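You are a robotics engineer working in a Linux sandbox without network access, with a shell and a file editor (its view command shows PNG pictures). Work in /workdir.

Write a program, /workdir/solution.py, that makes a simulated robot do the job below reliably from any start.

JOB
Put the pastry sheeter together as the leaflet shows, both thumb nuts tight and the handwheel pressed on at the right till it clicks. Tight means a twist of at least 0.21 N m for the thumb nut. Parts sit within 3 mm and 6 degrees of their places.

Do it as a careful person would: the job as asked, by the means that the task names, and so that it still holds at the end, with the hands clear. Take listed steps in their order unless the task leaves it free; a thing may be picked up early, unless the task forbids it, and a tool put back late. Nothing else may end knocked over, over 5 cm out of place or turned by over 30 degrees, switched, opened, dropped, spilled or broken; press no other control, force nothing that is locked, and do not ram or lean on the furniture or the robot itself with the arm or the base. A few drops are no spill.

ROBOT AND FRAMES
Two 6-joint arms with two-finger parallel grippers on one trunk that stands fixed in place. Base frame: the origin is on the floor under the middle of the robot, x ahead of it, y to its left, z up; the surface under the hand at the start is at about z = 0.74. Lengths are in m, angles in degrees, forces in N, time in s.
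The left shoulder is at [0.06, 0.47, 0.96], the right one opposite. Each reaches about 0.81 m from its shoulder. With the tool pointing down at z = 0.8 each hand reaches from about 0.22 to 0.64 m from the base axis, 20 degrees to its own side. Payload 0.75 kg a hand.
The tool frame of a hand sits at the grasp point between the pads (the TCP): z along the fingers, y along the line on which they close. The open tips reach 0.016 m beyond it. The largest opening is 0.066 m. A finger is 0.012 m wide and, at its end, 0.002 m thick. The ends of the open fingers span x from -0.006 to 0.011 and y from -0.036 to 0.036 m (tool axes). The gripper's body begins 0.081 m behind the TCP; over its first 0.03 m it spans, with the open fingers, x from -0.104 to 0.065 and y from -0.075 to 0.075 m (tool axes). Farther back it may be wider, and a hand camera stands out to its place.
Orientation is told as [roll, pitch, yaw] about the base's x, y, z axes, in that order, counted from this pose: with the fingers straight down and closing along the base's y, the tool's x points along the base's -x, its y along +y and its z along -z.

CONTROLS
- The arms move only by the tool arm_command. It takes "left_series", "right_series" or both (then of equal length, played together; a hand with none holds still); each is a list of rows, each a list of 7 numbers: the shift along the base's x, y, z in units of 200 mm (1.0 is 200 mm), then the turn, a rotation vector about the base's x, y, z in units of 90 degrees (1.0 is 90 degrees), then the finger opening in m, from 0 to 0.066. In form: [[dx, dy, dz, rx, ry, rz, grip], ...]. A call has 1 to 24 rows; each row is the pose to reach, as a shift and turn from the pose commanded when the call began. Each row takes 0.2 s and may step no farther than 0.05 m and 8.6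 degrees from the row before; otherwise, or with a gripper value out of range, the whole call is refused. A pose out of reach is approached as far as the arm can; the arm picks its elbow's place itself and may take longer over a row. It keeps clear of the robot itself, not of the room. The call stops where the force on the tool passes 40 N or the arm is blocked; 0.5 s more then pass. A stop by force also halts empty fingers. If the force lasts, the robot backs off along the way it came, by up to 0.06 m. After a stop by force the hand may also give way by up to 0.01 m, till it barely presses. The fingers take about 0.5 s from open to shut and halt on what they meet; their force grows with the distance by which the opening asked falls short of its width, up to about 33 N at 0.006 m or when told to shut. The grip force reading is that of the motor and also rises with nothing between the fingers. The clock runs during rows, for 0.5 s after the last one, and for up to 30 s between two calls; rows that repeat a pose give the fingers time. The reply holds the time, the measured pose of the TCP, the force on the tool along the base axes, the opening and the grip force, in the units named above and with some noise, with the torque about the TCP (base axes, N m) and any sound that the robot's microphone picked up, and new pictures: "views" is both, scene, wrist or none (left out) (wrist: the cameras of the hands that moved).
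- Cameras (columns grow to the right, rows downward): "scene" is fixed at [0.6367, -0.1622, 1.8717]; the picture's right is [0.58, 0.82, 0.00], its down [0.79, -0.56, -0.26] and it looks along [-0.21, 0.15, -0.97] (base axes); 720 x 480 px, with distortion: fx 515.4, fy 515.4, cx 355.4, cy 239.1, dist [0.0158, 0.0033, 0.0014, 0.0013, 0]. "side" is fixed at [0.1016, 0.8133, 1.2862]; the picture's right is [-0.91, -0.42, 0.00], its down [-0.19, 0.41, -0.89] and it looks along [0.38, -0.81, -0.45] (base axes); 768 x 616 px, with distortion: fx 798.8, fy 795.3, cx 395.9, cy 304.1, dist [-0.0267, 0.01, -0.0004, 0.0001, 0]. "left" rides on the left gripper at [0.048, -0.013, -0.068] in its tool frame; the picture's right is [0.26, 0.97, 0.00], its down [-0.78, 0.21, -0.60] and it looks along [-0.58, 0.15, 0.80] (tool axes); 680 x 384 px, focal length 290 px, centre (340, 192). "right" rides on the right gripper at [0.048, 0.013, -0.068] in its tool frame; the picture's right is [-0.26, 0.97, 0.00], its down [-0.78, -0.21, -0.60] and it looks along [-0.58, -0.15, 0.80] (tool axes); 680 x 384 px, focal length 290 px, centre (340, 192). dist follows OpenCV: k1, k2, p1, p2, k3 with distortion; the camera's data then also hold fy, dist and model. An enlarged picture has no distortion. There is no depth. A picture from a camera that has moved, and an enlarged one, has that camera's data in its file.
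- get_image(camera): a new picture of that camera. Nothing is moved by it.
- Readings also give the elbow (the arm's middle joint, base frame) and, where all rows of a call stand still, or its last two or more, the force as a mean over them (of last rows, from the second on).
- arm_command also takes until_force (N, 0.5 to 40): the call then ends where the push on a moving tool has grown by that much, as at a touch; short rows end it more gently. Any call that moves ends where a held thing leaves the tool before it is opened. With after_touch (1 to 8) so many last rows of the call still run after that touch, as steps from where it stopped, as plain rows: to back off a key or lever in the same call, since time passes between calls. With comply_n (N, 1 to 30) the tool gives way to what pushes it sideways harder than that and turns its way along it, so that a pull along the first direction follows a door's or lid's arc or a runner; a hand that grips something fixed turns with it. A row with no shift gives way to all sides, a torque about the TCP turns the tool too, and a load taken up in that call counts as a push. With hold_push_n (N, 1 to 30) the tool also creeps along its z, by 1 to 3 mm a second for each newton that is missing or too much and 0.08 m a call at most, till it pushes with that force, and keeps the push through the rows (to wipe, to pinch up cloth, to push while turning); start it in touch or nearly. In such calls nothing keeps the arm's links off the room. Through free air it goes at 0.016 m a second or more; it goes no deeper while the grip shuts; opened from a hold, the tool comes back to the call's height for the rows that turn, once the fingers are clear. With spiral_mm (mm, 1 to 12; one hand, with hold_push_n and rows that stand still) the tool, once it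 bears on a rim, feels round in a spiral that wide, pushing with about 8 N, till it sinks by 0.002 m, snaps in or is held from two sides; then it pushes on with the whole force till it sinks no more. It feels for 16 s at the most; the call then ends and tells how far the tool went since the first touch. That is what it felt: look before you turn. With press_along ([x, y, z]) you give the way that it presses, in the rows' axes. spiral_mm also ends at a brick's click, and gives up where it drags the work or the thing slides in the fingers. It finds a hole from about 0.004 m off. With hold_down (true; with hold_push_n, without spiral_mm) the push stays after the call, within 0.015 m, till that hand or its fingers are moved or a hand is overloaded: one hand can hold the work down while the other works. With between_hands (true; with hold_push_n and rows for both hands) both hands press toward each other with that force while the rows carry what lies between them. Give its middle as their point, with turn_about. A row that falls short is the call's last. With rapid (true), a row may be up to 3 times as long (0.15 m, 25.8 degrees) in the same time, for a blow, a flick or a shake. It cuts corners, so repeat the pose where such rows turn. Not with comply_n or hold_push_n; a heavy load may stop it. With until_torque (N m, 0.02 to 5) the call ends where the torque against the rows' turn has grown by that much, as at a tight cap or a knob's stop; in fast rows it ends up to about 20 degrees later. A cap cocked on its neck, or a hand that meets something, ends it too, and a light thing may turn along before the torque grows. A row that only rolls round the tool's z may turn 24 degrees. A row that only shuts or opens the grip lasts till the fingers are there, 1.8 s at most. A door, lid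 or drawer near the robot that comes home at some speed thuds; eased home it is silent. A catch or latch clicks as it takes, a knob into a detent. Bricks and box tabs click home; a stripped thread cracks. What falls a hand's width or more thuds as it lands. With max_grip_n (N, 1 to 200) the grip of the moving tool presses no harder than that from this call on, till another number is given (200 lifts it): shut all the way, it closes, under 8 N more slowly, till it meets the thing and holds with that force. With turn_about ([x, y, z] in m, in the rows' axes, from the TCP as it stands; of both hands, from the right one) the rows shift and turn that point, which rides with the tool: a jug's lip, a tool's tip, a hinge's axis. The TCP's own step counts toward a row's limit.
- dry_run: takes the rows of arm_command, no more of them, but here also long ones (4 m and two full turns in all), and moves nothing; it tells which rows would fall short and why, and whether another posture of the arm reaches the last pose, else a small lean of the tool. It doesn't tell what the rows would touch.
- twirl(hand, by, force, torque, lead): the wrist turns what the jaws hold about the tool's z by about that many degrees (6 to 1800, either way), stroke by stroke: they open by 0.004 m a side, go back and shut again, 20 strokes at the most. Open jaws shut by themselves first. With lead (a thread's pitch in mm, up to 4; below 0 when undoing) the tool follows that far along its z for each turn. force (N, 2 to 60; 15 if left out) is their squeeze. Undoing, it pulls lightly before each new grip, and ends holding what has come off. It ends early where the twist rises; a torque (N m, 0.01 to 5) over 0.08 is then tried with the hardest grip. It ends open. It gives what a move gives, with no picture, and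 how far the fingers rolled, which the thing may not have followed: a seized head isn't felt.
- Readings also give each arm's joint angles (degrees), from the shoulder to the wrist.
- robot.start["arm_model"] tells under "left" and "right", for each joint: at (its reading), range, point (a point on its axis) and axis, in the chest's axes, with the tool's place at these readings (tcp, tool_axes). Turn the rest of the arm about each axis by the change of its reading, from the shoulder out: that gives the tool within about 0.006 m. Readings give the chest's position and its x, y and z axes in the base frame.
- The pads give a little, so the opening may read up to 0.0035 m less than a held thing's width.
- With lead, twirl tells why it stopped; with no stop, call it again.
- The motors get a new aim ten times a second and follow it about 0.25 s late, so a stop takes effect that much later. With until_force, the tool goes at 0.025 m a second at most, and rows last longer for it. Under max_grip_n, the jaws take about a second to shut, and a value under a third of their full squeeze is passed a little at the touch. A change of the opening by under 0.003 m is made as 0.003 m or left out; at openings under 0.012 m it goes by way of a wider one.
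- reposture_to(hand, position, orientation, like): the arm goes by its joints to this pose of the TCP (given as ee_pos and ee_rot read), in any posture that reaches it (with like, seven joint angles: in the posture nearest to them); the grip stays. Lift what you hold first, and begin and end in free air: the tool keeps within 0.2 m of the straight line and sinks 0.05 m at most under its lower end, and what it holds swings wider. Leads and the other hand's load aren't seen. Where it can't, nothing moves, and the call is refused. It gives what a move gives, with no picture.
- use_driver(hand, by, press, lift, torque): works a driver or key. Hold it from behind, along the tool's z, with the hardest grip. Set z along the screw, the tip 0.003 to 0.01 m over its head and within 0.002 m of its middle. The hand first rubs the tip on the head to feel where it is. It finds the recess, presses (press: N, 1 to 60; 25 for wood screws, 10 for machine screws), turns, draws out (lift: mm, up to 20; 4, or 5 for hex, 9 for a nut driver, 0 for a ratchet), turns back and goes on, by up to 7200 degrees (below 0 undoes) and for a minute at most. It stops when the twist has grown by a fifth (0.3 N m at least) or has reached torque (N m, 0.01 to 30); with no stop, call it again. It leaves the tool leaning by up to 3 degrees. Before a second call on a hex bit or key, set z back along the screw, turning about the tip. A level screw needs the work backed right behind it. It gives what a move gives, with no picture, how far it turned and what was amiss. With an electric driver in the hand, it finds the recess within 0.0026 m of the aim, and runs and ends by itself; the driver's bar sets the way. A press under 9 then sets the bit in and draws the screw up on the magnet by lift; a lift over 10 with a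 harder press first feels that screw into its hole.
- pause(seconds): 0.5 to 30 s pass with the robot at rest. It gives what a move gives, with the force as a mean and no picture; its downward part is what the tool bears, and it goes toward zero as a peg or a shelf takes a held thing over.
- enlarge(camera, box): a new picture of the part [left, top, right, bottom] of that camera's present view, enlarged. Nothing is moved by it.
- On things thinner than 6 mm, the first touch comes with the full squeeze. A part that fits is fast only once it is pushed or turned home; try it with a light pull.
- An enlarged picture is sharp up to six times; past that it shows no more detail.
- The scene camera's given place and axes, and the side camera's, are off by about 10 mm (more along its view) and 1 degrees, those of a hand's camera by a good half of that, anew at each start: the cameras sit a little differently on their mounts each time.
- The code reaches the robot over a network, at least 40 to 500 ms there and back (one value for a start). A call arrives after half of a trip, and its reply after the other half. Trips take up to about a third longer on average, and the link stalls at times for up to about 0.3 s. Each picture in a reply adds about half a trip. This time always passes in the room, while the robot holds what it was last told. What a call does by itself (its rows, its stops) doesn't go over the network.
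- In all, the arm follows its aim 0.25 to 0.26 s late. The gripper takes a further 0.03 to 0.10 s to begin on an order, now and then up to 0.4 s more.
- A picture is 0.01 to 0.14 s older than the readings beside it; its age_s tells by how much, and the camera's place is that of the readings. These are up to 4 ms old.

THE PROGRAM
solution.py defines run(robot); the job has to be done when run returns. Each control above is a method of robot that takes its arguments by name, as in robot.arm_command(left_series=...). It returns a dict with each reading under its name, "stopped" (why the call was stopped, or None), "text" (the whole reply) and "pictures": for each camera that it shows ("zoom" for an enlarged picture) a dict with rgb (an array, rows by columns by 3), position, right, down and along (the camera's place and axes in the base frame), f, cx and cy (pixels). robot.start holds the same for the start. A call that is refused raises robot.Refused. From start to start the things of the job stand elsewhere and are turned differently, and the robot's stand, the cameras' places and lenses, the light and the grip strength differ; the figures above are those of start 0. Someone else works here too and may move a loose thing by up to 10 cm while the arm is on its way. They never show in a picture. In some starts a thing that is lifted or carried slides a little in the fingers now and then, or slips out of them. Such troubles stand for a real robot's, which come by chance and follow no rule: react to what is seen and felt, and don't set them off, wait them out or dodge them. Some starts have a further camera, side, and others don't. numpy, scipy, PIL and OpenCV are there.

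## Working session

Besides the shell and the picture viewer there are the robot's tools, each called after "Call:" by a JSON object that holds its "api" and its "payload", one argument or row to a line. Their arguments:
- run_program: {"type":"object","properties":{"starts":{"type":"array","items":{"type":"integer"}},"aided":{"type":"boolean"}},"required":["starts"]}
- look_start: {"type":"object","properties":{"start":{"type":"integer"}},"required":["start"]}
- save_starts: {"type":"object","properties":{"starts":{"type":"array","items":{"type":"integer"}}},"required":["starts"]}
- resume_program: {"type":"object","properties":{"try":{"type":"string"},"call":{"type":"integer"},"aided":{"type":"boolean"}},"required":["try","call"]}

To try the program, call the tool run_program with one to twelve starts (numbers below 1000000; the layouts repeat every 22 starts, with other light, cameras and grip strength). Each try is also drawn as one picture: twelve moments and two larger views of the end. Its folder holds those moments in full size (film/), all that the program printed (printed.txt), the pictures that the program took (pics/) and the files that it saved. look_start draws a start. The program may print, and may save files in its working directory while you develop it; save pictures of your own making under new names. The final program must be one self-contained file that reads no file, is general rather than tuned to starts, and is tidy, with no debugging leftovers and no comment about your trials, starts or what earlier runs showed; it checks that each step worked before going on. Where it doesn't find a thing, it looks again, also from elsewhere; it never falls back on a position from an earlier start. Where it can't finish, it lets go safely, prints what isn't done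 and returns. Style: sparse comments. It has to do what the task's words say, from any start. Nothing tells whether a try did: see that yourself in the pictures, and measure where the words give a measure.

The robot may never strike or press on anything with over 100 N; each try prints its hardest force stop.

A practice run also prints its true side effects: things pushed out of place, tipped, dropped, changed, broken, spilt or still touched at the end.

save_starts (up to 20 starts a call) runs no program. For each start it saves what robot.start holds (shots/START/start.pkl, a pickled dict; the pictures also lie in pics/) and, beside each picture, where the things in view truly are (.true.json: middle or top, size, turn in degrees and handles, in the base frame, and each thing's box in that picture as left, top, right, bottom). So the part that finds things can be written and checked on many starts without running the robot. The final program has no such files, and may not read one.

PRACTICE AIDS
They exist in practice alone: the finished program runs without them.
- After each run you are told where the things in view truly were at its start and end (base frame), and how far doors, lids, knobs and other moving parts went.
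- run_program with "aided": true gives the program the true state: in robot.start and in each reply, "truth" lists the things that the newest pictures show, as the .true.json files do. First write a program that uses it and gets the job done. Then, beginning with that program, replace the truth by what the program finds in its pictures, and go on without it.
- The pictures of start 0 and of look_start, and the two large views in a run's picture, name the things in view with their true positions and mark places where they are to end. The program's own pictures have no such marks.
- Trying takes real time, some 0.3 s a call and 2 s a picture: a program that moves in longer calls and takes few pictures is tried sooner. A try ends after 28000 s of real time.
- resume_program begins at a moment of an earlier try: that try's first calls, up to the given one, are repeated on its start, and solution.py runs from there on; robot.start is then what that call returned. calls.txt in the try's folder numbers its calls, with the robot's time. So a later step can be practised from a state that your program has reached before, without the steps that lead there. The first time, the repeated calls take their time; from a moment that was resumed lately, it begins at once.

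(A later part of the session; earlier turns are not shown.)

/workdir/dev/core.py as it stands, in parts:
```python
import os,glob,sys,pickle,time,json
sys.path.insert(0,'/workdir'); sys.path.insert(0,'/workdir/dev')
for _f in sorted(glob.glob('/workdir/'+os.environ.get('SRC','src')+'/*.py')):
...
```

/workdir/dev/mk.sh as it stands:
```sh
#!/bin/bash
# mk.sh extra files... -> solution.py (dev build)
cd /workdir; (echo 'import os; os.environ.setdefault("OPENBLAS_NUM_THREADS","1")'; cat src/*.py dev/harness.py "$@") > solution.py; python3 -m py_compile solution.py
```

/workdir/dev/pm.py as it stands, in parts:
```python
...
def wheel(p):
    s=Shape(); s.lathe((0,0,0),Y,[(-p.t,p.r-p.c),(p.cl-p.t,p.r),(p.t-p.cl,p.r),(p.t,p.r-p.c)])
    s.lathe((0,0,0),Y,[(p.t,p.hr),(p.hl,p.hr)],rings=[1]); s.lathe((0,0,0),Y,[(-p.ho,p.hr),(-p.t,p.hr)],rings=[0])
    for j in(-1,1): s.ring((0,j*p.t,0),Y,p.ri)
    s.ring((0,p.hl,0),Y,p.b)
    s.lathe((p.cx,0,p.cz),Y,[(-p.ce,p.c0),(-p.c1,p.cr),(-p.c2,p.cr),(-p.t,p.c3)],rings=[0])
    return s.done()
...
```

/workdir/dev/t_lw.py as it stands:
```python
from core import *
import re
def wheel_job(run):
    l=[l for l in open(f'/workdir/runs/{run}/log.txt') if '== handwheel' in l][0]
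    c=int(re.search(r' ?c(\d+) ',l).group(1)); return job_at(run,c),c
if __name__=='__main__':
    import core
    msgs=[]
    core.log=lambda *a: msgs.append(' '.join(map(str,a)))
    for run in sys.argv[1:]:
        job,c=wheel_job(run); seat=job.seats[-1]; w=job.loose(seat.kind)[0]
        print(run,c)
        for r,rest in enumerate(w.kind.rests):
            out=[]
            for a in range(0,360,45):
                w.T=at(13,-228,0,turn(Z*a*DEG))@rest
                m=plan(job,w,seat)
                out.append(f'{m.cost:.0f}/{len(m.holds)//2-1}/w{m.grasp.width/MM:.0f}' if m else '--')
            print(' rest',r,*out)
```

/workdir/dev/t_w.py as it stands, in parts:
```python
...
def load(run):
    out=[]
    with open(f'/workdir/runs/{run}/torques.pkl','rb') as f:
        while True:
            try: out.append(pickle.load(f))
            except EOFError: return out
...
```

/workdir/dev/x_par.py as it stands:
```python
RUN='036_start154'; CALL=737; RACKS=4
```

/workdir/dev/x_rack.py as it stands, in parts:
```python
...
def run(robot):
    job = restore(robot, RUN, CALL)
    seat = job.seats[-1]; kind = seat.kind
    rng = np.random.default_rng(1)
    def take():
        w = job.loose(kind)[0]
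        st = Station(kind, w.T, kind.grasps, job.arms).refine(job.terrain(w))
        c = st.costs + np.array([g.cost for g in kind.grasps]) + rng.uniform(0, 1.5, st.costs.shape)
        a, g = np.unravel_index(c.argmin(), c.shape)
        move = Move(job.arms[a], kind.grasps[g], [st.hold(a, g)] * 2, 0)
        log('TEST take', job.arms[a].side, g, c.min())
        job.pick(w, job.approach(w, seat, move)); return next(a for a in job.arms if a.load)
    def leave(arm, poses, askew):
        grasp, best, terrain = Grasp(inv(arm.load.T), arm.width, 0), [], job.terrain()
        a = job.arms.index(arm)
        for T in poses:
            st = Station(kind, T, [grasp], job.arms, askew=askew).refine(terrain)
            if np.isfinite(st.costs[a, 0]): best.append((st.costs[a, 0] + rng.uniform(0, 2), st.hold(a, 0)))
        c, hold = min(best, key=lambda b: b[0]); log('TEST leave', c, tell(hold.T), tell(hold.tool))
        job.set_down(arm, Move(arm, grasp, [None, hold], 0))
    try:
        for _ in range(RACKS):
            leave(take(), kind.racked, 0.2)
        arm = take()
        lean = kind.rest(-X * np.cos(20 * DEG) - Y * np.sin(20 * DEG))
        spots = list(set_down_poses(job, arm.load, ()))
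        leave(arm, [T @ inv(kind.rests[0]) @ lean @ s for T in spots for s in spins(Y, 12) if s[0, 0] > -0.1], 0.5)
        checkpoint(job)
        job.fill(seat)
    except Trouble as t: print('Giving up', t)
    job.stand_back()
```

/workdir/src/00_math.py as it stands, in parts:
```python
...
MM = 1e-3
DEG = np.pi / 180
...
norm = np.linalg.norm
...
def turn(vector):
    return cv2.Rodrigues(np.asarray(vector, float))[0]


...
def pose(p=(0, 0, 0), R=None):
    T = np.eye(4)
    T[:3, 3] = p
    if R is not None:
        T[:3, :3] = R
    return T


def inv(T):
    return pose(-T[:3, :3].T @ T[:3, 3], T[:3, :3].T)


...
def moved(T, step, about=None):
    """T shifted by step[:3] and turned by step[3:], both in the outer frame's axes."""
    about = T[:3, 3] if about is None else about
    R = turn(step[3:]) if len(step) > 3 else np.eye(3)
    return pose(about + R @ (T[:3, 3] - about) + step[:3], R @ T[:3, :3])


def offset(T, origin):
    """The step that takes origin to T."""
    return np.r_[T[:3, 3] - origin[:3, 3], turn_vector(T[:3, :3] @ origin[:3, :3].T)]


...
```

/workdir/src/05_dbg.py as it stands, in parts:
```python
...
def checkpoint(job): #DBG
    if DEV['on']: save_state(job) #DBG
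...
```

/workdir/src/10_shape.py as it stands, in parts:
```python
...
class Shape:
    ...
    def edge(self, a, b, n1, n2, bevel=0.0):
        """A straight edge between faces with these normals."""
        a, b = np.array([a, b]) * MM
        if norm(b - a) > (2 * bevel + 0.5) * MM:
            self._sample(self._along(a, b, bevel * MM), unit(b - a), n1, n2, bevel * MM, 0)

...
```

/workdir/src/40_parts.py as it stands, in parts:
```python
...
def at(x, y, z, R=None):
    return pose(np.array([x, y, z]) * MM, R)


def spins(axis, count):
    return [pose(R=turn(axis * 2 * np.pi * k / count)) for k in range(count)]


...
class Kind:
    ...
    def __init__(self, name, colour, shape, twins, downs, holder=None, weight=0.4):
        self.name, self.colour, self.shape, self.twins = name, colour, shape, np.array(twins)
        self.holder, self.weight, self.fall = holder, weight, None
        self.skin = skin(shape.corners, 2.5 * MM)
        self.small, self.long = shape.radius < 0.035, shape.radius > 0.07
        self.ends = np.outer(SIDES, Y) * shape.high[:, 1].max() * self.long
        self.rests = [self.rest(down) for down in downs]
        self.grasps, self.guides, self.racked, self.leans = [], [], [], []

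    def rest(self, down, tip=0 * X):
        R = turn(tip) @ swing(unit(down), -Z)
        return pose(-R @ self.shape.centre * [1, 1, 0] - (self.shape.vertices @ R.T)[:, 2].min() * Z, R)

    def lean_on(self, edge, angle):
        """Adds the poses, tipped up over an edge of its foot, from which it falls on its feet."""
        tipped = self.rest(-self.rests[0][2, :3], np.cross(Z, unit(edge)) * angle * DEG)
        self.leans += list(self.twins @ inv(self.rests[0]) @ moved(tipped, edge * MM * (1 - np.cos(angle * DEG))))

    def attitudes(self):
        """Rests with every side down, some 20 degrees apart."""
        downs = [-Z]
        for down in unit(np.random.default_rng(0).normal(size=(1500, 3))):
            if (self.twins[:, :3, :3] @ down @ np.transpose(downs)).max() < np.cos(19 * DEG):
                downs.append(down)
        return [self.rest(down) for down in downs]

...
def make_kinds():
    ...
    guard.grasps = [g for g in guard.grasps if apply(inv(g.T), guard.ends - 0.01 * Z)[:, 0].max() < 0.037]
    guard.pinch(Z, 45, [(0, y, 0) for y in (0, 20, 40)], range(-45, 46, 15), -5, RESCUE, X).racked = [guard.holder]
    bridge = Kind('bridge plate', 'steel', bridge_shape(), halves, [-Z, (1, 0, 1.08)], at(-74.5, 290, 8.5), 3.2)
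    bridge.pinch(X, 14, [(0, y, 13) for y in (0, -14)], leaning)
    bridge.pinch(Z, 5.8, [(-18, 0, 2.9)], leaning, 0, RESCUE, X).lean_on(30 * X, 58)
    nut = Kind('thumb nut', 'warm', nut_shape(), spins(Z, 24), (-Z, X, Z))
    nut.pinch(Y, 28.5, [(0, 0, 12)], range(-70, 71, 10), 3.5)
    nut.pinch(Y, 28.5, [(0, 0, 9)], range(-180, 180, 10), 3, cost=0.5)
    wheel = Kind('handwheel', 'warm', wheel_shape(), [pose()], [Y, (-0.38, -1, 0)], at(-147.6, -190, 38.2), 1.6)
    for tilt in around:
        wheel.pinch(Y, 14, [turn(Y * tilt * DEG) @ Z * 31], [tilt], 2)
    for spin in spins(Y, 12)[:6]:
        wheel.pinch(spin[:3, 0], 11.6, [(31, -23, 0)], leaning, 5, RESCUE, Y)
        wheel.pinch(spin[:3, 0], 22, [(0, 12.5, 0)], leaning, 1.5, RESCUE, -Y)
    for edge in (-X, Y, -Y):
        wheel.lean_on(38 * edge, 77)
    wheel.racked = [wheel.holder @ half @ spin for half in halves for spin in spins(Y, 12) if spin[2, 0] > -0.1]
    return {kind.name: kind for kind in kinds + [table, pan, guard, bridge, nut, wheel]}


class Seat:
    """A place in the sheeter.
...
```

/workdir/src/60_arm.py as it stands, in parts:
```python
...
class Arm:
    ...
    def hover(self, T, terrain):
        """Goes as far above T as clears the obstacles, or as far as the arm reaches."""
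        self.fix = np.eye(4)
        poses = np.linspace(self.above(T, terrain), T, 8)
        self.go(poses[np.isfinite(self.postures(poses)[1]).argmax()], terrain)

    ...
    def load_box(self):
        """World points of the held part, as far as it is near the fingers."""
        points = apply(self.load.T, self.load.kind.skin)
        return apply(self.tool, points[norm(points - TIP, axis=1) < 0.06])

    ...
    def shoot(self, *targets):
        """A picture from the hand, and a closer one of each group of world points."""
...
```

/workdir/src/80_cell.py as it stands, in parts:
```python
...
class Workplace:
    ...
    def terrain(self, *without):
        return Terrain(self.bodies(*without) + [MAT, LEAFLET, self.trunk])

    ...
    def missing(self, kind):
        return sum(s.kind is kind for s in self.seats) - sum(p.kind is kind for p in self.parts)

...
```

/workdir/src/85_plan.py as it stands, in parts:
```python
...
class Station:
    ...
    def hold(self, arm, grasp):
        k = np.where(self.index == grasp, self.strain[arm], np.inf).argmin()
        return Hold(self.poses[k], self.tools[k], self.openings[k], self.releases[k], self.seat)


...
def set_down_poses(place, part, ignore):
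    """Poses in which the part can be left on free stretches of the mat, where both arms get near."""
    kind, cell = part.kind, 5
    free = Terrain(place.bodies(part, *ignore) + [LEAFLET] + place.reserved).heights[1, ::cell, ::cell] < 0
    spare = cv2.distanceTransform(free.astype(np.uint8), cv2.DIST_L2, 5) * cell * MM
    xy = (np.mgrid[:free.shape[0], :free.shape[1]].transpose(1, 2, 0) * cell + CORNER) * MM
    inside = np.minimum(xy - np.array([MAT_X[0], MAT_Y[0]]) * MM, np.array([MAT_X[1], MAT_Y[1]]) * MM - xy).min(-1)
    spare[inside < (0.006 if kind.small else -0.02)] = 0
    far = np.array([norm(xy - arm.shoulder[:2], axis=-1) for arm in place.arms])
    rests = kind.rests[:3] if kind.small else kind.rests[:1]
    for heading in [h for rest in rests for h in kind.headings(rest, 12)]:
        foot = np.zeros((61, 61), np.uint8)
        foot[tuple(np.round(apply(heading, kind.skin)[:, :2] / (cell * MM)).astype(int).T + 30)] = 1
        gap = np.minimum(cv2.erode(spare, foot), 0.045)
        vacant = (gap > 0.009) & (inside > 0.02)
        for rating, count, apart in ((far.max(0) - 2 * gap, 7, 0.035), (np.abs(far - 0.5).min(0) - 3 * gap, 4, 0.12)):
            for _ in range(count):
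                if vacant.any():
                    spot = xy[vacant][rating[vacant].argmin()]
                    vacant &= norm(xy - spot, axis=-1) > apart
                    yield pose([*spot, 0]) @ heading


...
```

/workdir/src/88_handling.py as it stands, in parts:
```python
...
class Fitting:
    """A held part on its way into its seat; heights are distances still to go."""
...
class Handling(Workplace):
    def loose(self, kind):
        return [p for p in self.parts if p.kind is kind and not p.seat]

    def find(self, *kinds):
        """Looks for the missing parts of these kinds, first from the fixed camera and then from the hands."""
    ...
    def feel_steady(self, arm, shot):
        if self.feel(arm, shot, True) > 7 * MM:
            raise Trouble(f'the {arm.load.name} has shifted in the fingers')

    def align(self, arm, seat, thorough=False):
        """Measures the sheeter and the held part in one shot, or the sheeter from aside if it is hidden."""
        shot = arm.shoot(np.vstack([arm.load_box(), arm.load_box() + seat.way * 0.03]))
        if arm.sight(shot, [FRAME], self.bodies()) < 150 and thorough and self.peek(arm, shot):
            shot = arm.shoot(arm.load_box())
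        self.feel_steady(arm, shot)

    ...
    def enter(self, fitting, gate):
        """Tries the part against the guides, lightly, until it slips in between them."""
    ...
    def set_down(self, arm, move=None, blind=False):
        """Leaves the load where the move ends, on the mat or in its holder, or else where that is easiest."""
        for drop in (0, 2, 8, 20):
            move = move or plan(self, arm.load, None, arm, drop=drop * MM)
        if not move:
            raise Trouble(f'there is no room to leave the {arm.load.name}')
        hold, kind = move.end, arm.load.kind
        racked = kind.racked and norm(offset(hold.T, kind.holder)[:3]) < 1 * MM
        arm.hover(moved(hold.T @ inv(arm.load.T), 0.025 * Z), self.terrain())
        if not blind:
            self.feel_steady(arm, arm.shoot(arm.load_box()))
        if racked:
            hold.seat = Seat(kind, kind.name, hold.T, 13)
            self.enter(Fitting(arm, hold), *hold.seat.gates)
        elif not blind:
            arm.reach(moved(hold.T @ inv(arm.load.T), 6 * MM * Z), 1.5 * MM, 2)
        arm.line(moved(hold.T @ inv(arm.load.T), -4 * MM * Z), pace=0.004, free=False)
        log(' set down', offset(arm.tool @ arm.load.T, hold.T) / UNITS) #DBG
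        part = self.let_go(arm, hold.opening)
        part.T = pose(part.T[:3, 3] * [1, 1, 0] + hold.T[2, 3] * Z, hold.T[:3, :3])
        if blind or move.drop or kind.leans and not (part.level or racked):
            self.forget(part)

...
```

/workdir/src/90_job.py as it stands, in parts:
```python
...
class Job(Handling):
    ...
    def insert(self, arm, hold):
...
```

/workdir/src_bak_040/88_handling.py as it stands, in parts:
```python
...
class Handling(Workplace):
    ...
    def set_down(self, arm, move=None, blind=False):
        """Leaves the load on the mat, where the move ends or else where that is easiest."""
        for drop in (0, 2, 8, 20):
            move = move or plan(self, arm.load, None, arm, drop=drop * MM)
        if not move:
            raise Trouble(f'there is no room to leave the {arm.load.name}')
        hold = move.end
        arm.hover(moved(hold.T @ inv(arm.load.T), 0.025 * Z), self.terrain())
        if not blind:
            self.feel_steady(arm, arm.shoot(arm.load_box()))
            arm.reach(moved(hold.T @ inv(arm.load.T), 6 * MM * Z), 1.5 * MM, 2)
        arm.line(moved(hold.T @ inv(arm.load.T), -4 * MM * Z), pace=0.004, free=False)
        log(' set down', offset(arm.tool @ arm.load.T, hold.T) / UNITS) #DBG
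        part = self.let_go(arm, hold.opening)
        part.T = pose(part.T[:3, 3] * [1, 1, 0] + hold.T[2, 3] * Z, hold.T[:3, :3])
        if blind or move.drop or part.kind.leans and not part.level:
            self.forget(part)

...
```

View /workdir/v/a.png

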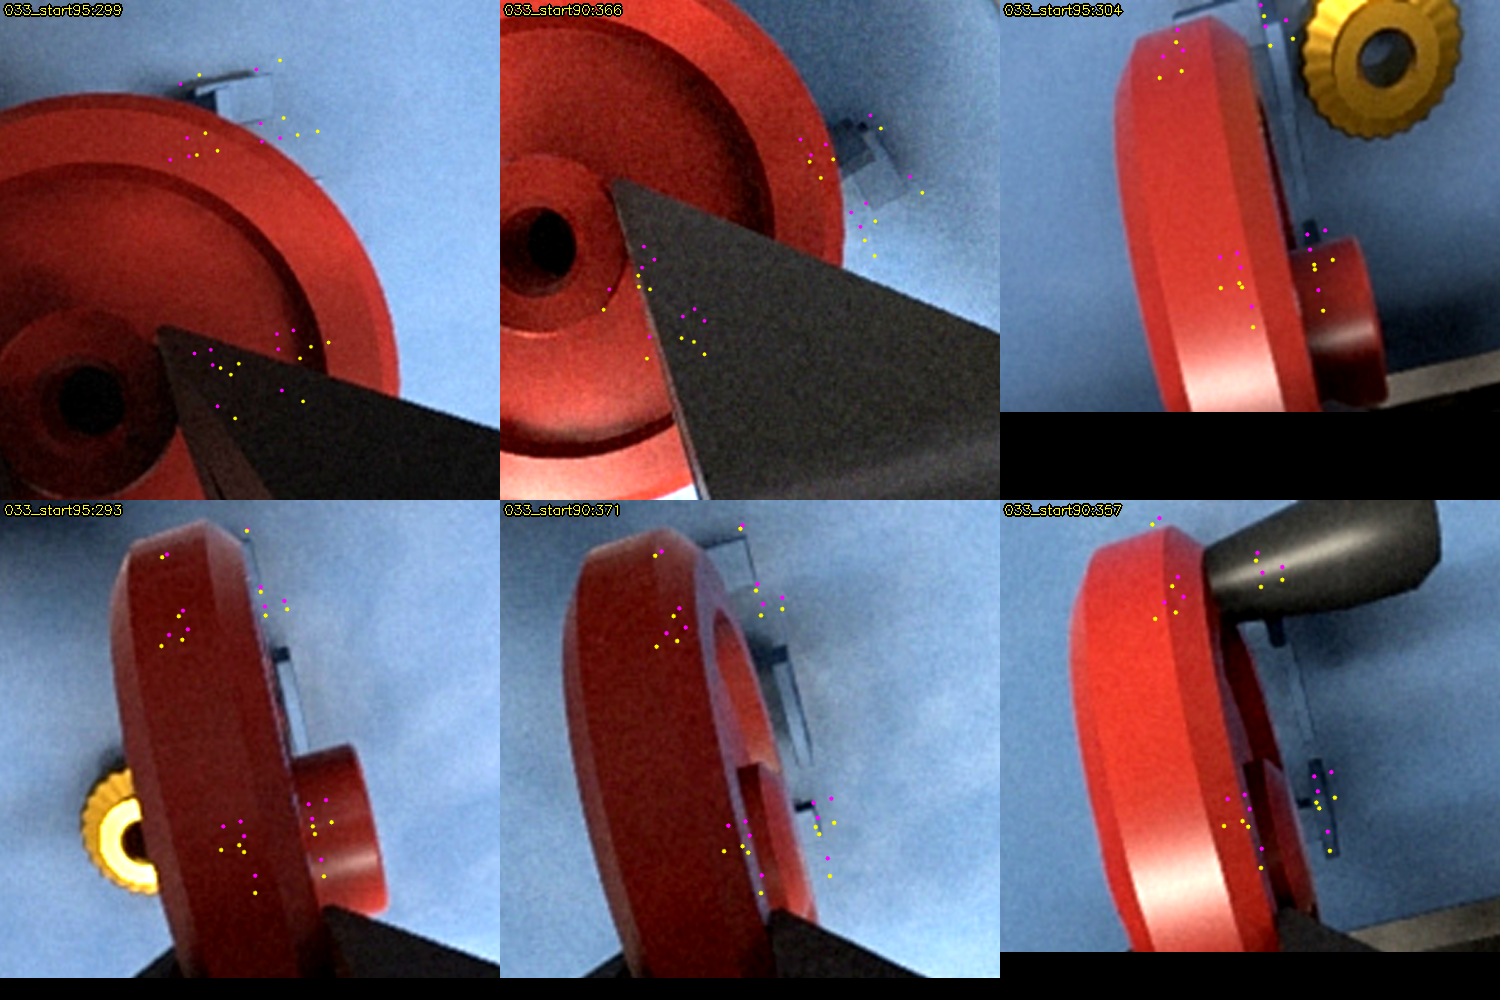

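```bash
cd /workdir; cat src/70_find.py; grep -n "rests\|racked\|leans\|holder" src/80_cell.py src/60_arm.py src/50_terrain.py
```

```text
# ---------------------------------------------------------------- finding things

MAT_TOP = 0.755
HALF_TURN = spins(Z, 2)[1]


def plan_view(shot, view, xs, ys, z):
    """The picture as a map of the level z, with rows along xs, and which of its cells are in view."""
    grid = np.stack(np.broadcast_arrays(xs[:, None], ys[None], z), -1)
    C = apply(inv(shot.T), grid)
    uv = view.project(C).astype(np.float32)
    return cv2.remap(view.rgb, uv, None, cv2.INTER_LINEAR).astype(np.float32), view.contains(uv) & (C[..., 2] > 0)


def find_mat(shot):
    """The world's pose in the frame of shot, whose z is the base's, from the blue of the mat."""
    cell = 5 * MM
    xs, ys = np.arange(-0.1, 1.1, cell), np.arange(-0.9, 0.9, cell)
    image, seen = plan_view(shot, shot.views[0], xs, ys, MAT_TOP)
    bright = image.min(2)
    white = np.median(image[seen & (bright >= np.percentile(bright[seen], 80))], axis=0)
    r, g, b = ((image + 8) / white).transpose(2, 0, 1)
    blue = (b > 1.3 * r) & (b > 1.08 * g) & (b > 0.25)
    votes = (seen * (blue - 0.6 * (~blue & (b > 0.55)) - 0.1 * ~blue)).astype(np.float32)
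    size = tuple(round((high - low) * MM / cell) | 1 for low, high in (MAT_Y, MAT_X))
    best = 0, None
    for angle in np.arange(-60, 61):
        M = cv2.getRotationMatrix2D((len(ys) / 2, len(xs) / 2), angle, 1)
        level = cv2.warpAffine(votes, M, votes.shape[::-1], flags=cv2.WARP_INVERSE_MAP | cv2.INTER_LINEAR)
        _, share, _, (j, i) = cv2.minMaxLoc(cv2.blur(level, size, borderType=cv2.BORDER_CONSTANT))
        if share > best[0]:
            y, x = M @ [j, i, 1] * cell + [ys[0], xs[0]]
            best = share, pose([x, y, MAT_TOP], turn(Z * angle * DEG)) @ at(-np.mean(MAT_X), 0, 0)
    return best[1] if best[0] > 0.1 else None


def locate_scene(shot, others=()):
    """Settles a fixed camera whose pose is off by a little, mostly by a turn about itself."""
    prior = hinged(shot.T, np.zeros(3), stiffness([6 * MM, 6 * MM, 12 * MM], 1.0 * DEG, shot.T[:3, :3]))
    return search(shot, [shot], [FRAME, MAT], others, prior, 5 * MM, 1500)


def beyond_mat(point):
    """How far a point lies outside the mat, and the way out over that edge."""
    gaps = np.r_[MAT_X[0] * MM - point[0], point[0] - MAT_X[1] * MM, MAT_Y[0] * MM - point[1], point[1] - MAT_Y[1] * MM]
    return gaps.max(), (-X, X, -Y, Y)[gaps.argmax()]


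def settle(kind, T):
    """How a part that is level with the mat at T may come to lie: on it, off it or over its edge."""
    centre, corners = apply(T, kind.shape.centre), apply(T, kind.shape.vertices)
    gap, out = beyond_mat(centre)
    feet = (corners[corners[:, 2] < 1.5 * MM] - centre) @ out + gap
    poses = [T] if gap < 7 * MM else []
    if feet.min() < 0 and feet.max() > (0 if kind.long else 17 * MM):
        tipped = moved(GROUND.topple(kind, moved(T, 6 * MM * out)), -6 * MM * out)
        poses += [tipped] * (norm(offset(tipped, T)[3:]) > 4 * DEG).item()
    if gap > -3 * MM and feet.min() > -14 * MM or not poses:
        poses.append(moved(T, BENCH * Z))
    return poses


def resting(part, shift, angle, rise=1.0 * MM):
    """What is known of the pose of a part that lies somewhere about here."""
    rise, lean = (rise, (0.5 if part.kind.long else 1) * DEG) if part.level else (4 * MM, 8 * DEG)
    return stiffness([shift, shift, rise], [lean, lean, angle])


def gripped(T, tool, slip, settled=False):
    """What is known of the pose T of a part between the fingers; slip widens the ways it can slide."""
    play = np.array([0.6, 0.4, 0.6, 0.6, 0.6, 0.6]) * (0.33 if settled else 1) * (1 + slip) ** 0.5
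    spread = np.hypot(play, [2.5 * min(slip, 4), 0, 2.5 * min(slip, 4), 0, 5 * slip, 0])
    return hinged(T, apply(tool, 0.01 * Z), stiffness(spread[:3] * MM, spread[3:] * DEG, tool[:3, :3]))


def search_held(part, tool, shots, others, prior, grain, count):
    """Fits a held part in the hand's shot and then in a fixed camera's, if there is one.

    What the second adds is shared between the part's pose in the hand and the hand's own.
    Returns the fit, and the correction that is due to the hand."""
    near = search(part, shots[:1], [part], others, prior, grain, count, 2, 4)
    if len(shots) == 1:
        return near, pose()
    lengthwise = np.r_[near.T[:3, 1], 0, 0, 0] * 1.8 * MM
    play = np.linalg.inv(np.linalg.inv(prior) + np.outer(lengthwise, lengthwise))
    play = np.linalg.inv(play + (near.information - prior) / 4)
    doubt = play + np.linalg.inv(hinged(near.T, tool[:3, 3], stiffness(0.8 * MM, 0.25 * DEG)))
    far = search(part, shots[1:], [part], others, np.linalg.inv(doubt), max(grain, 0.8 * MM), count, 2, 4)
    part.T = moved(near.T, play @ np.linalg.solve(doubt, offset(far.T, near.T)))
    matches = match(shots[:1], [part], others, 0.6 * MM, 4) + match(shots[1:], [Body(part.shape, far.T)], others, 0.6 * MM, 8)
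    return Fit(part.T, matches, far.information), far.T @ inv(part.T)


def colours(rgb, white):
    """Which pixels could belong to the mat, and which to parts of each colour."""
    r, g, b = np.moveaxis((rgb.astype(np.float32) + 6) / (white + 6), -1, 0)
    warmth, value = np.log(r / b), np.maximum(np.maximum(r, g), b)
    green = g > 1.12 * np.maximum(r, b)
    mat = (warmth < -0.24) & ~green
    grey = ~mat & ~green & (warmth < 0.25)
    return {'mat': mat, 'green': green, 'warm': ~mat & ~green & ~grey, 'steel': grey,
            'black': grey & (value < 0.6), 'glare': grey & (value > 0.7)}


def whiteness(shot):
    """The colour of the bench and the sheeter's pale frame in this shot."""
    image, seen = plan_view(shot, shot.views[0], np.arange(-0.22, 0.3, 0.005), np.arange(-0.6, 0.6, 0.005), BENCH)
    pixels = image[seen]
    if len(pixels) < 50:
        return np.full(3, 200.0)
    grey = pixels[np.ptp(pixels, axis=1) < 0.22 * pixels.max(1) + 1]
    if len(grey) < 50:
        return np.full(3, 200.0)
    return np.maximum(np.median(grey[grey.min(1) >= np.percentile(grey.min(1), 70)], axis=0), 110)


def silhouette(size, project, bodies):
    mask = np.zeros(size, np.uint8)
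    for body in bodies:
        for corners in body.shape.corners:
            uv = np.clip(project(apply(body.T, corners)), -3000, 3000)
            cv2.fillConvexPoly(mask, cv2.convexHull(np.round(uv).astype(np.int32)), 1)
    return mask


def tint(shot, part, others):
    """The share of the part's outline in the shot that has its colour, less that of a rim around it."""
    back = inv(shot.T)
    centre = apply(back, part.centre)
    view = max(shot.views, key=lambda v: v.f * v.contains(v.project(centre)))
    step = max(int(0.5 * MM * view.f / max(centre[2], 0.02)), 1)
    rgb = cv2.blur(view.rgb, (3, 3))[::step, ::step]

    def mask(bodies):
        return silhouette(rgb.shape[:2], lambda P: view.project(apply(back, P)) / step, bodies)

    front = [b for b in list(others) + shot.covers() if b is not part and norm(b.centre - part.centre) < 0.3
             and apply(back, apply(b.T, b.shape.vertices))[:, 2].min() > 0]
    own, free = mask([part]), mask(front) == 0
    width = 2 * max(int(3 * MM * view.f / max(centre[2], 0.02) / step), 2) + 1
    rim = cv2.dilate(own, np.ones((width, width), np.uint8)) > cv2.dilate(own, np.ones((3, 3), np.uint8))
    inside, around = rgb[(own > 0) & free], rgb[rim & free]
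    if min(len(inside), len(around)) < 10:
        return 0.7
    classes = colours(inside, whiteness(shot))
    like = classes[part.kind.colour]
    if part.kind.colour == 'warm' and part.kind.small and beyond_mat(part.centre)[0] < 0:
        like = like | classes['glare']
    if part.kind.colour == 'black':
        like = classes['steel'] & ~classes['glare']
    shaded = inside.max(1) < 0.6 * np.percentile(around.max(1), 75)
    share = min((like | shaded).mean(), 3 * like.mean() + (part.kind.colour in ('black', 'steel')))
    if part.kind.colour != 'steel' and like.any():
        usual = np.median(inside[like], axis=0) + 8
        ratio = np.log((around + 8.0) / usual)
        share -= ((np.abs(ratio.mean(1)) < 0.3) & (np.ptp(ratio, axis=1) < 0.14)).mean()
    return np.clip(1.2 * share, 0, 1)


def guesses(shot, kind, rests, place, radius, count):
    """The count turns of these rests that best match the edges around a place on the ground.

    Each comes with its rating and the line of sight to its middle, scaled to a rise of one."""
    back = inv(shot.T)
    centre = apply(back, place)
    view = max(shot.views, key=lambda v: v.f * v.contains(v.project(centre)))
    one = Shot(shot.T, [view], shot.riders)
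    grain = max(1.0 * MM if kind.small else 1.8 * MM, radius / 50)
    k = int(np.clip(np.round(np.log2(grain * view.f / max(centre[2], 0.02))), 0, 4))
    span = int(np.clip(radius * view.f / max(centre[2], 0.02) / 2 ** k, 2, 70))
    maps = np.pad(view.closeness(k), ((0, 0), (span, span), (span, span)), constant_values=0.15)
    windows = np.lib.stride_tricks.sliding_window_view(maps, (2 * span + 1,) * 2, (1, 2))
    found, chosen = [], []
    for heading in [h for rest in rests for h in kind.headings(rest, 24 if kind.small else 72)]:
        T = moved(heading, place)
        P, t = one.visible(view, Body(kind.shape, T), (), 2 ** k * (2.5 if kind.small else 4))
        if len(P) < 12:
            continue
        uv = view.project(apply(back, P))
        tangent = view.project(apply(back, P + 1e-4 * t)) - uv
        b = np.round(np.arctan2(-tangent[:, 0], tangent[:, 1]) * 8 / np.pi).astype(int) % 8
        u, v = (uv / 2 ** k + 1.5).astype(int).T
        _, top, _, peak = cv2.minMaxLoc(windows[b, v, u].mean(0))
        middle = view.project(apply(back @ T, kind.shape.centre))
        ray = shot.T[:3, :3] @ view.rays(middle + (np.array(peak) - span) * 2 ** k)
        found.append(((top - 0.2) * len(P) ** 0.3, heading, ray / min(ray[2], -0.05)))
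    for guess in sorted(found, key=lambda f: -f[0]):
        if len(chosen) < count and all(kind.likeness(guess[1], other[1])[1] > 17 * DEG for other in chosen):
            chosen.append(guess)
    return chosen


def lying(shot, kind, place, radius, others):
    """Fits of a part that lies on the mat or the bench near place."""
    eye, ground = shot.T[:3, 3], np.r_[place[:2], BENCH * (beyond_mat(place)[0] > 7 * MM)]
    found = [g for rest in kind.rests for g in guesses(shot, kind, [rest], ground, radius, 3 if kind.small else 2)]
    for rate, heading, ray in found:
        height = apply(heading, kind.shape.centre)[2] - eye[2]
        if rate > 0.55 * max(f[0] for f in found):
            for T in settle(kind, moved(heading, (eye + ray * height) * [1, 1, 0])):
                part = Part(kind, moved(T, ray * [1, 1, 0] * (apply(T, kind.shape.centre)[2] - eye[2] - height)))
                prior = resting(part, 2 * MM, (6 if kind.small else 2.5) * DEG)
                yield part, search(part, [shot], [part], others, prior, 0.8 * MM, 600, 1, 4)


def tumbled(shot, kind, place, radius, others):
    """Fits of a part that has landed near place in any attitude, on anything."""
    eye = shot.T[:3, 3]
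    depth = 0.03 * norm(place - eye) + 0.008
    rises = np.arange(-1.5 * depth, 1.5 * depth, 2.5 * MM)
    for _, heading, ray in guesses(shot, kind, kind.attitudes(), place - 0.012 * Z, radius, 10):
        centre, axes = apply(heading, kind.shape.centre), swing(Z, ray)
        part = Part(kind, moved(heading, eye + ray * (place + centre - eye - 0.012)[2] - centre))
        search(part, [shot], [part], (), hinged(part.T, part.centre, stiffness([2 * MM, 2 * MM, depth], 7 * DEG, axes)),
               1.2 * MM, 1200, 2, 4)
        free = np.array([not clashes(Part(kind, moved(part.T, ray * rise)), others, 0) for rise in rises])
        landings = rises[1:][free[1:] & ~free[:-1]]
        if len(landings):
            part.T = moved(part.T, ray * min(landings, key=abs))
            prior = hinged(part.T, part.centre, stiffness(np.array([1.5, 1.5, 3]) * MM, 3 * DEG, axes))
            yield part, search(part, [shot], [part], others, prior, 0.8 * MM, 600, 1, 4)


def tell_ends(shots, part, others):
    """Turns a fitted part end for end if the shots clearly agree better with that."""
    if part.kind.long and part.kind.likeness(part.T @ HALF_TURN, part.T)[1] > 1:
        both = [Fit(T, match(shots, [Body(part.shape, T)], others, 0.8 * MM, 2), None) for T in (part.T, part.T @ HALF_TURN)]
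        part.T = both[int(both[1].evidence > both[0].evidence + 3)].T


def appraise(shot, part, located, others, trust=0.0):
    """The merit of a fitted part, from 0 to 1, and its rank among rival explanations.

    The colour of a part that is expected there counts at least trust."""
    tell_ends([shot], part, others)
    merit = 0 if clashes(part, others) else located.score * max(tint(shot, part, others), trust)
    usual = 1 if part.T[2, 2] > 0.8 or part.kind.holder is not None else 0.95 if part.kind.small else 0.75
    floating = beyond_mat(part.centre)[0] > 2.5 * MM and apply(part.T, part.shape.vertices)[:, 2].min() > -6 * MM
    return merit, merit * located.count ** 0.15 * usual * (0.88 if floating else 1)


def identify(shot, kind, place, radius, others, trust=0.0, fits=lying):
    """The best explanation of the shot by a part of this kind near place: rank, merit and part."""
    near, best = [b for b in others if norm(b.centre - place) < b.shape.radius + 0.2], (0, 0, None)
    for part, located in fits(shot, kind, place, radius, near):
        merit, rank = appraise(shot, part, located, near, trust)
        if rank > best[0]:
            best = rank, merit, part
    return best


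def reluctance(shot, part, T):
    """By what factor the pose T has to outrank the part's known one. Turned over, a part may look much the same."""
    turned = T[:3, 2] @ part.T[:3, 2] < -0.5
    if part.missed:
        return 1.03
    if not part.kind.small:
        return 1.35 if turned else 1.15
    return 1.25 if turned and abs(unit(part.centre - shot.T[:3, 3]) @ part.T[:3, 0]) > 0.85 else 1.03


def clashes(part, others, leeway=4 * MM):
    """Whether the part reaches into other things, or into the ground by more than leeway."""
    points = apply(part.T, part.kind.skin[::3])
    gaps = [MAT.distance(points + leeway * Z) + leeway / 2, points[:, 2] - BENCH + 2 * leeway]
    gaps += [other.distance(points) for other in others if other is not part and not (leeway and other is HOLDERS)
             and norm(other.centre - part.centre) < other.shape.radius + part.shape.radius]
    return any((gap < -1 * MM).mean() > 0.04 for gap in gaps)


def patches(shot, kind, known):
    """Places where the shot shows the kind's colour and nothing known, the likeliest first."""
    cell, level = 2 * MM, 8 * MM
    xs, ys = np.arange(-0.24, 0.28, cell), np.arange(-0.68, 0.68, cell)
    image, seen = plan_view(shot, shot.views[0], xs, ys, level)
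    eye = shot.T[:3, 3]

    def project(P):
        P = eye + (P - eye) * (level - eye[2]) / np.minimum(P[:, 2:] - eye[2], -0.01)
        return (P[:, 1::-1] - [ys[0], xs[0]]) / cell

    hidden = cv2.dilate(silhouette(seen.shape, project, known + shot.covers()), np.ones((3, 3), np.uint8))
    hidden[np.ix_(xs > 0.19, (ys > -0.3) & (ys < 0.22))] = 1
    on_mat = cv2.erode(silhouette(seen.shape, project, [MAT]), np.ones((7, 7), np.uint8)) > 0
    classes = colours(image, whiteness(shot))
    strayed = classes['black'] & (xs[:, None] > -0.2) & (kind.fall is not None)
    like = {'steel': classes['steel'] & on_mat | strayed, 'warm': classes['warm'] | classes['glare'] & on_mat & kind.small}
    like = (like.get(kind.colour, classes[kind.colour]) & seen & (hidden == 0)).astype(np.float32)
    floor = (xs < -0.2) & ((classes['black'] & seen).sum(1) > 0.4 * seen.sum(1))
    like[floor] = 0
    if kind.small:
        response = cv2.blur(like, (11, 11)) - 1.3 * cv2.blur(like, (35, 35))
    else:
        response = cv2.GaussianBlur(like, (0, 0), 11) - 0.3 * cv2.blur(like, (101, 101))
    response[xs < -0.228] = 0
    while True:
        _, top, _, (j, i) = cv2.minMaxLoc(response)
        if top < 0.15:
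            return
        yield np.array([xs[i], ys[j], level]), top
        cv2.circle(response, (j, i), 12 if kind.small else 28, 0, -1)


src/80_cell.py:156:        for kind in sorted(kinds, key=lambda k: (k.holder is None, -k.shape.radius)):
src/80_cell.py:157:            if self.missing(kind) and kind.holder is not None:
src/80_cell.py:158:                part = Part(kind, kind.holder.copy())
src/60_arm.py:245:        """Where the shoulder cannot lift, the other joints do and the tool leans a little."""
```

```bash
cd /workdir; sed -n 60,194p src/80_cell.py
```

```text
        terrain, found = self.terrain(), []
        for i in np.argsort(cost)[:min(np.isfinite(cost).sum(), 120)]:
            points = arm.outline(tools[i], WIDE)[::4]
            if points[:, 2].min() > floor and terrain.headroom(points)[-1] > 0.025:
                found.append((q[i], cost[i], cameras[i]))
        return found

    def calibrate(self, arm):
        """Looks at the sheeter's frame from many postures, each time from the least known."""
        landmarks, middle, blind = [FRAME, MAT], 0.07 * Z, []
        corners = np.array(list(itertools.product((-0.1, 0.1), (-0.11, 0.11), (0, 0.15))))
        for _ in range(14):
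            known = len(arm.model.sightings)
            if known >= 7:
                return
            views = [v for v in self.viewpoints(arm, middle, (0.24, 0.42), 0.24 if known < 2 else 0.19)
                     if all(norm(v[0] - q) > 0.3 for q in blind + [arm.q])]
            if not views:
                break
            if known < 2:
                q = min(views, key=lambda v: v[1] + norm(v[0] - arm.q))[0]
            else:
                q = max(views, key=lambda v: np.linalg.slogdet(arm.model.doubt(v[0]))[1] - 0.3 * v[1])[0]
            self.take_turn(arm)
            arm.travel(q, self.terrain())
            if not arm.sight(arm.shoot(*[corners] * (known > 1)), landmarks, [FRAME], fresh=True):
                blind.append(q)
        if len(arm.model.sightings) < 4:
            raise Trouble(f'the {arm.side} hand does not see the sheeter')

    def missing(self, kind):
        return sum(s.kind is kind for s in self.seats) - sum(p.kind is kind for p in self.parts)

    def from_above(self, view):
        links = [Body(b.shape, inv(self.scene) @ b.T, b.name, b.margin) for arm in self.arms for b in arm.links()]
        return Shot(self.scene, [view], links)

    def overview(self):
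        """A shot of the whole bench from the fixed camera, with the arms out of the way."""
        self.take_turn(None)
        shot = self.from_above(View(self.robot.get_image(camera='scene')['pictures']['scene']))
        locate_scene(shot, self.bodies())
        shot.views += close_up(self.robot, 'scene', shot, apply(FRAME.T, FRAME.shape.vertices))
        fit(shot, [shot], [FRAME, MAT], self.bodies(), 3 * MM, stiffness(0.02, 1 * DEG))
        log('overview') #DBG
        keep('overview', shot, [FRAME, MAT], self.bodies()) #DBG
        self.scene = shot.T
        return shot

    def witness(self, body):
        """The fixed camera's close view of a body, past the arms."""
        shot = self.from_above(self.wide)
        shot.views = close_up(self.robot, 'scene', shot, apply(body.T, body.shape.vertices))
        return shot

    def follow_sheeter(self):
        """Notes where the sheeter has slid to, if the fixed camera sees that it has."""
        shot, others = self.witness(FRAME), self.bodies()
        still = Fit(shot.T, match([shot], [FRAME], others, 0.6 * MM, 4), None)
        for spread, grain in ((2, 1.2), (30, 4)):
            shot.T = self.scene
            sliding = stiffness(np.r_[spread, spread, 0.1] * MM, np.r_[0.03, 0.03, spread ** 0.6] * DEG)
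            prior = hinged(shot.T, FRAME.T[:3, 3], sliding)
            located = search(shot, [shot], [FRAME], others, prior, grain * MM, int(500 * grain), 2, 4)
            if located.score > 0.5 or still.count < 300:
                break
        step = offset(self.scene @ inv(shot.T) @ FRAME.T, FRAME.T) * [1, 1, 0, 0, 0, 1]
        slide = moved(FRAME.T, step) @ inv(FRAME.T)
        log(f' sheeter {still.score:.2f} -> {located.score:.2f} n {located.count}', step / UNITS) #DBG
        keep('sheeter', shot, [FRAME], others) #DBG
        clearly = located.count > 200 and located.score > max(0.5, still.score + 0.06)
        if clearly and norm(step[:2]) + 0.1 * abs(step[5]) > 0.8 * MM:
            for thing in [FRAME, *self.seats, *(p for p in self.parts if p.seat)]:
                thing.T = slide @ thing.T
            for seat in self.seats:
                seat.way, seat.lean = slide[:3, :3] @ seat.way, slide[:3, :3] @ seat.lean

    def closer(self, shot, camera, points):
        return Shot(shot.T, shot.views[:1] + close_up(self.robot, camera, shot, points), shot.riders)

    def examine(self, shot, camera, kinds, place, radius, fits=lying):
        """Takes a closer picture of a place and adds the part there, if there is one."""
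        closer = self.closer(shot, camera, around(place, max(kind.shape.radius for kind in kinds) + radius))
        found = [identify(closer, kind, place, radius, self.bodies(), fits=fits) for kind in kinds]
        _, merit, part = max(found, key=lambda f: f[0])
        keep('examine', closer, [part] if part else [], self.bodies()) #DBG
        log(f' examine {camera} {fits.__name__}', (place / MM).round(), [(k.name, round(float(f[1]), 2)) for k, f in zip(kinds, found)], part and tell(part.T)) #DBG
        if merit > (0.5 if fits is lying else 0.6):
            self.parts.append(part)
            if part.kind.fall is not None:
                # The leaflet's place is known only roughly, but it stands behind what has rolled against it.
                overlap = 3 * MM - LEAFLET.distance(apply(part.T, part.kind.skin)).min()
                LEAFLET.T = pose(min(LEAFLET.T[0, 3] + max(overlap, 0), 0.03) * X)

    def hunt(self, shot, camera, kinds):
        """Adds the missing parts of these kinds that the shot shows."""
        for kind in sorted(kinds, key=lambda k: (k.holder is None, -k.shape.radius)):
            if self.missing(kind) and kind.holder is not None:
                part = Part(kind, kind.holder.copy())
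                if self.confirm(self.closer(shot, camera, apply(part.T, part.shape.vertices)), part, 3 * MM) > 0.4:
                    self.parts.append(part)
            tried = []
            while self.missing(kind) and len(tried) < 8:
                places = (p for p, _ in patches(shot, kind, self.bodies())
                          if all(norm(p - t) > kind.shape.radius * 0.6 for t in tried))
                place = next(places, None)
                if place is None:
                    break
                tried.append(place)
                alike = [k for k in self.kinds.values() if self.missing(k) and k.small and k.colour == kind.colour]
                self.examine(shot, camera, alike if kind.small else [kind], place, 0.016 if kind.small else 0.05)

    def rummage(self, shot, camera, kind, count):
        """Looks for a part that has landed on other things: where it fell, and where its colour shows."""
        terrain = Terrain(self.bodies() + [MAT])
        known = self.bodies() if kind.colour == 'steel' else [p for p in self.parts if p.kind.colour == kind.colour]
        places = [(terrain.first_hit(shot.T[:3, 3], place), 0.016 if kind.small else 0.05)
                  for place, _ in itertools.islice(patches(shot, kind, known), 3 * count)]
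        if kind.fall is not None:
            places.sort(key=lambda p: norm(p[0][:2] - kind.fall[:2]) > 0.12)
            places.insert(count - 1, (terrain.first_hit(kind.fall, kind.fall * [1, 1, 0]), 0.035 if kind.small else 0.08))
        for place, radius in places[:count]:
            if self.missing(kind):
                self.examine(shot, camera, [kind], place, radius, tumbled)

    def confirm(self, shot, part, reach):
        """Fits a part that should be about where it was, and returns the merit of that."""
        others = self.bodies(part)
        located = fit(part, [shot], [part], others, reach, resting(part, reach, 4 * DEG), gap=4)
        merit = located.score * tint(shot, part, others)
        log(f' confirm {part.name} {located.score:.2f} {merit:.2f} n {located.count}', tell(part.T)) #DBG
        keep('confirm', shot, [part], others) #DBG
        return merit
```

```bash
cd /workdir; python - <<'E'
import sys; sys.path.insert(0,'/workdir/dev'); from ed import sub
sub('40', """[pose()], [Y, (-0.38, -1, 0)], at""", """[pose()], [X, Y, (-0.38, -1, 0)], at""")
sub('40', """    for edge in (-X, Y, -Y):
        wheel.lean_on(38 * edge, 77)
    wheel.racked = [wheel.holder @ half @ spin for half in halves for spin in spins(Y, 12) if spin[2, 0] > -0.1]
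""", """    wheel.roll_on(38, (-60, -30, 30, 60))
""")
sub('40', """        self.holder, self.weight, self.fall = holder, weight, None
""", """        self.holder, self.weight, self.fall, self.verge = holder, weight, None, 0.02
""")
sub('40', """    def attitudes(self):""", """    def roll_on(self, radius, angles):
        \"\"\"Adds the poses from which it rolls to its first rest, and keeps those away from the mat's edge.\"\"\"
        rest, self.verge = self.rests[0], 2 * radius * MM
        self.leans += [inv(rest) @ at(radius * a, 0, 0) @ rest @ pose(R=turn(Y * a)) for a in np.radians(angles)]

    def attitudes(self):""")
sub('85', "(inside > 0.02)", "(inside > kind.verge)")
sub('88', """        racked = kind.racked and norm(offset(hold.T, kind.holder)[:3]) < 1 * MM
        arm.hover(moved(hold.T @ inv(arm.load.T), 0.025 * Z), self.terrain())
        if not blind:
            self.feel_steady(arm, arm.shoot(arm.load_box()))
        if racked:
            hold.seat = Seat(kind, kind.name, hold.T, 13)
            self.enter(Fitting(arm, hold), *hold.seat.gates)
        elif not blind:
            arm.reach""", """        arm.hover(moved(hold.T @ inv(arm.load.T), 0.025 * Z), self.terrain())
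        if not blind and any(norm(offset(hold.T, T)[:3]) < 1 * MM for T in kind.racked):
            hold.seat = Seat(kind, kind.name, hold.T, 13)
            self.align(arm, hold.seat, True)
            self.enter(Fitting(arm, hold), *hold.seat.gates)
        elif not blind:
            self.feel_steady(arm, arm.shoot(arm.load_box()))
            arm.reach""")
sub('88', "kind.leans and not (part.level or racked):", "kind.leans and not part.level:")
E
cd dev; time python t_lw.py 036_start154 039_start162 039_start157
```

```text
036_start154 737
 rest 0 4/0/w14 4/0/w14 4/0/w14 4/0/w14 4/0/w14 5/0/w14 4/0/w14 4/0/w14
 rest 1 9/0/w12 9/0/w12 9/0/w12 9/0/w12 9/0/w12 9/0/w12 9/0/w12 9/0/w12
 rest 2 20/1/w22 20/1/w22 20/1/w22 20/1/w22 20/1/w22 21/1/w22 24/1/w22 20/1/w22
039_start162 935
 rest 0 4/0/w14 4/0/w14 4/0/w14 4/0/w14 4/0/w14 4/0/w14 4/0/w14 4/0/w14
 rest 1 9/0/w12 9/0/w12 9/0/w12 9/0/w12 9/0/w12 9/0/w12 9/0/w12 9/0/w12
 rest 2 21/1/w22 21/1/w22 21/1/w22 21/1/w22 21/1/w22 -- -- 21/1/w22
039_start157 779
 rest 0 6/0/w14 6/0/w14 6/0/w14 6/0/w14 6/0/w14 6/0/w14 6/0/w14 6/0/w14
 rest 1 9/0/w12 9/0/w12 9/0/w12 9/0/w12 9/0/w12 9/0/w12 9/0/w12 9/0/w12
 rest 2 23/1/w22 22/1/w22 22/1/w22 22/1/w22 22/1/w22 22/1/w22 23/1/w22 22/1/w22
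real	2m19.978s
user	2m18.896s
sys	0m0.341s
```

```bash
cd /workdir; python - <<'E'
s=open('dev/x_rack.py').read()
s=s.replace("seat = job.seats[-1]","seat = job.seats[SEAT]")
s=s.replace("        w = job.loose(kind)[0]\n","        if job.missing(kind): job.find(kind)\n        w = job.loose(kind)[0]\n")
a=s.index("        for _ in range(RACKS)"); b=s.index("        checkpoint(job)")
s=s[:a]+'''        for _ in range(RACKS):
            if SEAT == 15: job.set_down(take())
            else: leave(take(), kind.racked, 0.2)
        if SEAT == 15:
            arm = take()
            lean = kind.rest(X * np.cos(28 * DEG) - Y * np.sin(28 * DEG))
            spots = list(set_down_poses(job, arm.load, ()))
            leave(arm, [T @ inv(kind.rests[0]) @ lean @ s for T in spots for s in spins(Y, 12)], 0.6)
'''+s[b:]
open('dev/x_rack.py','w').write(s)
E
echo "RUN='036_start154'; CALL=737; RACKS=2; SEAT=15" > dev/x_par.py; dev/mk.sh dev/x_par.py dev/x_rack.py; grep -h "== finger guard" runs/036_start154/log.txt | head -2
```

```text
[1280 c491 k182] == finger guard
[1303 c502 k185] == finger guard
```

Call:
{"api": "resume_program", "payload": {
  "try": "036_start154",
  "call": 737
}}

```text
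start 154: the program ran to its end; ended at 1808 s after 148 calls; force stops 0; side effects: none; picture: runs/044_start154/film.png
truly, at the start (base frame, m): flour pan middle [0.354, -0.331, 0.763], turned -101.0 degrees; lower bearing middle [0.406, 0.236, 0.768], turned -177.0 degrees; lower bearing middle [0.351, 0.205, 0.768], turned -1.0 degrees; gap block middle [0.431, 0.154, 0.775], turned 113.0 degrees; gap block middle [0.521, 0.404, 0.775], turned -32.0 degrees; top block middle [0.497, 0.126, 0.768], turned -110.0 degrees; top block middle [0.426, 0.355, 0.768], turned 93.0 degrees; steel roller middle [0.563, 0.251, 0.777], turned -11.0 degrees; wooden roller middle [0.643, 0.244, 0.777], turned -11.0 degrees; dough table middle [0.439, -0.317, 0.766], turned -101.0 degrees; dough table middle [0.488, -0.439, 0.766], turned -102.0 degrees; finger guard middle [0.331, 0.011, 0.777], turned -101.0 degrees; bridge plate middle [0.482, 0.276, 0.777], turned -101.0 degrees; thumb nut middle [0.282, -0.285, 0.764], turned -101.0 degrees; thumb nut middle [0.354, -0.45, 0.749], turned 172.0 degrees; handwheel middle [0.314, -0.188, 0.793], turned -11.0 degrees
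truly, at the end (base frame, m): flour pan middle [0.499, -0.021, 0.778], turned 79.0 degrees; lower bearing middle [0.515, 0.061, 0.808], turned -101.0 degrees; lower bearing middle [0.482, -0.107, 0.808], turned 79.0 degrees; gap block middle [0.482, -0.107, 0.842], turned 79.0 degrees; gap block middle [0.515, 0.061, 0.842], turned -101.0 degrees; top block middle [0.481, -0.106, 0.876], turned -101.0 degrees; top block middle [0.515, 0.06, 0.876], turned -101.0 degrees; steel roller middle [0.497, -0.03, 0.815], turned -11.0 degrees; wooden roller middle [0.498, -0.023, 0.856], turned -12.0 degrees; dough table middle [0.559, -0.035, 0.832], turned -101.0 degrees; dough table middle [0.438, -0.011, 0.832], turned 78.0 degrees; finger guard middle [0.463, -0.015, 0.871], turned -101.0 degrees; bridge plate middle [0.499, -0.024, 0.904], turned -101.0 degrees; thumb nut middle [0.494, 0.065, 0.905], turned 138.0 degrees; thumb nut middle [0.502, -0.11, 0.905], turned -85.0 degrees; handwheel middle [0.474, -0.143, 0.815], turned -11.0 degrees
The handwheel has clicked.
```

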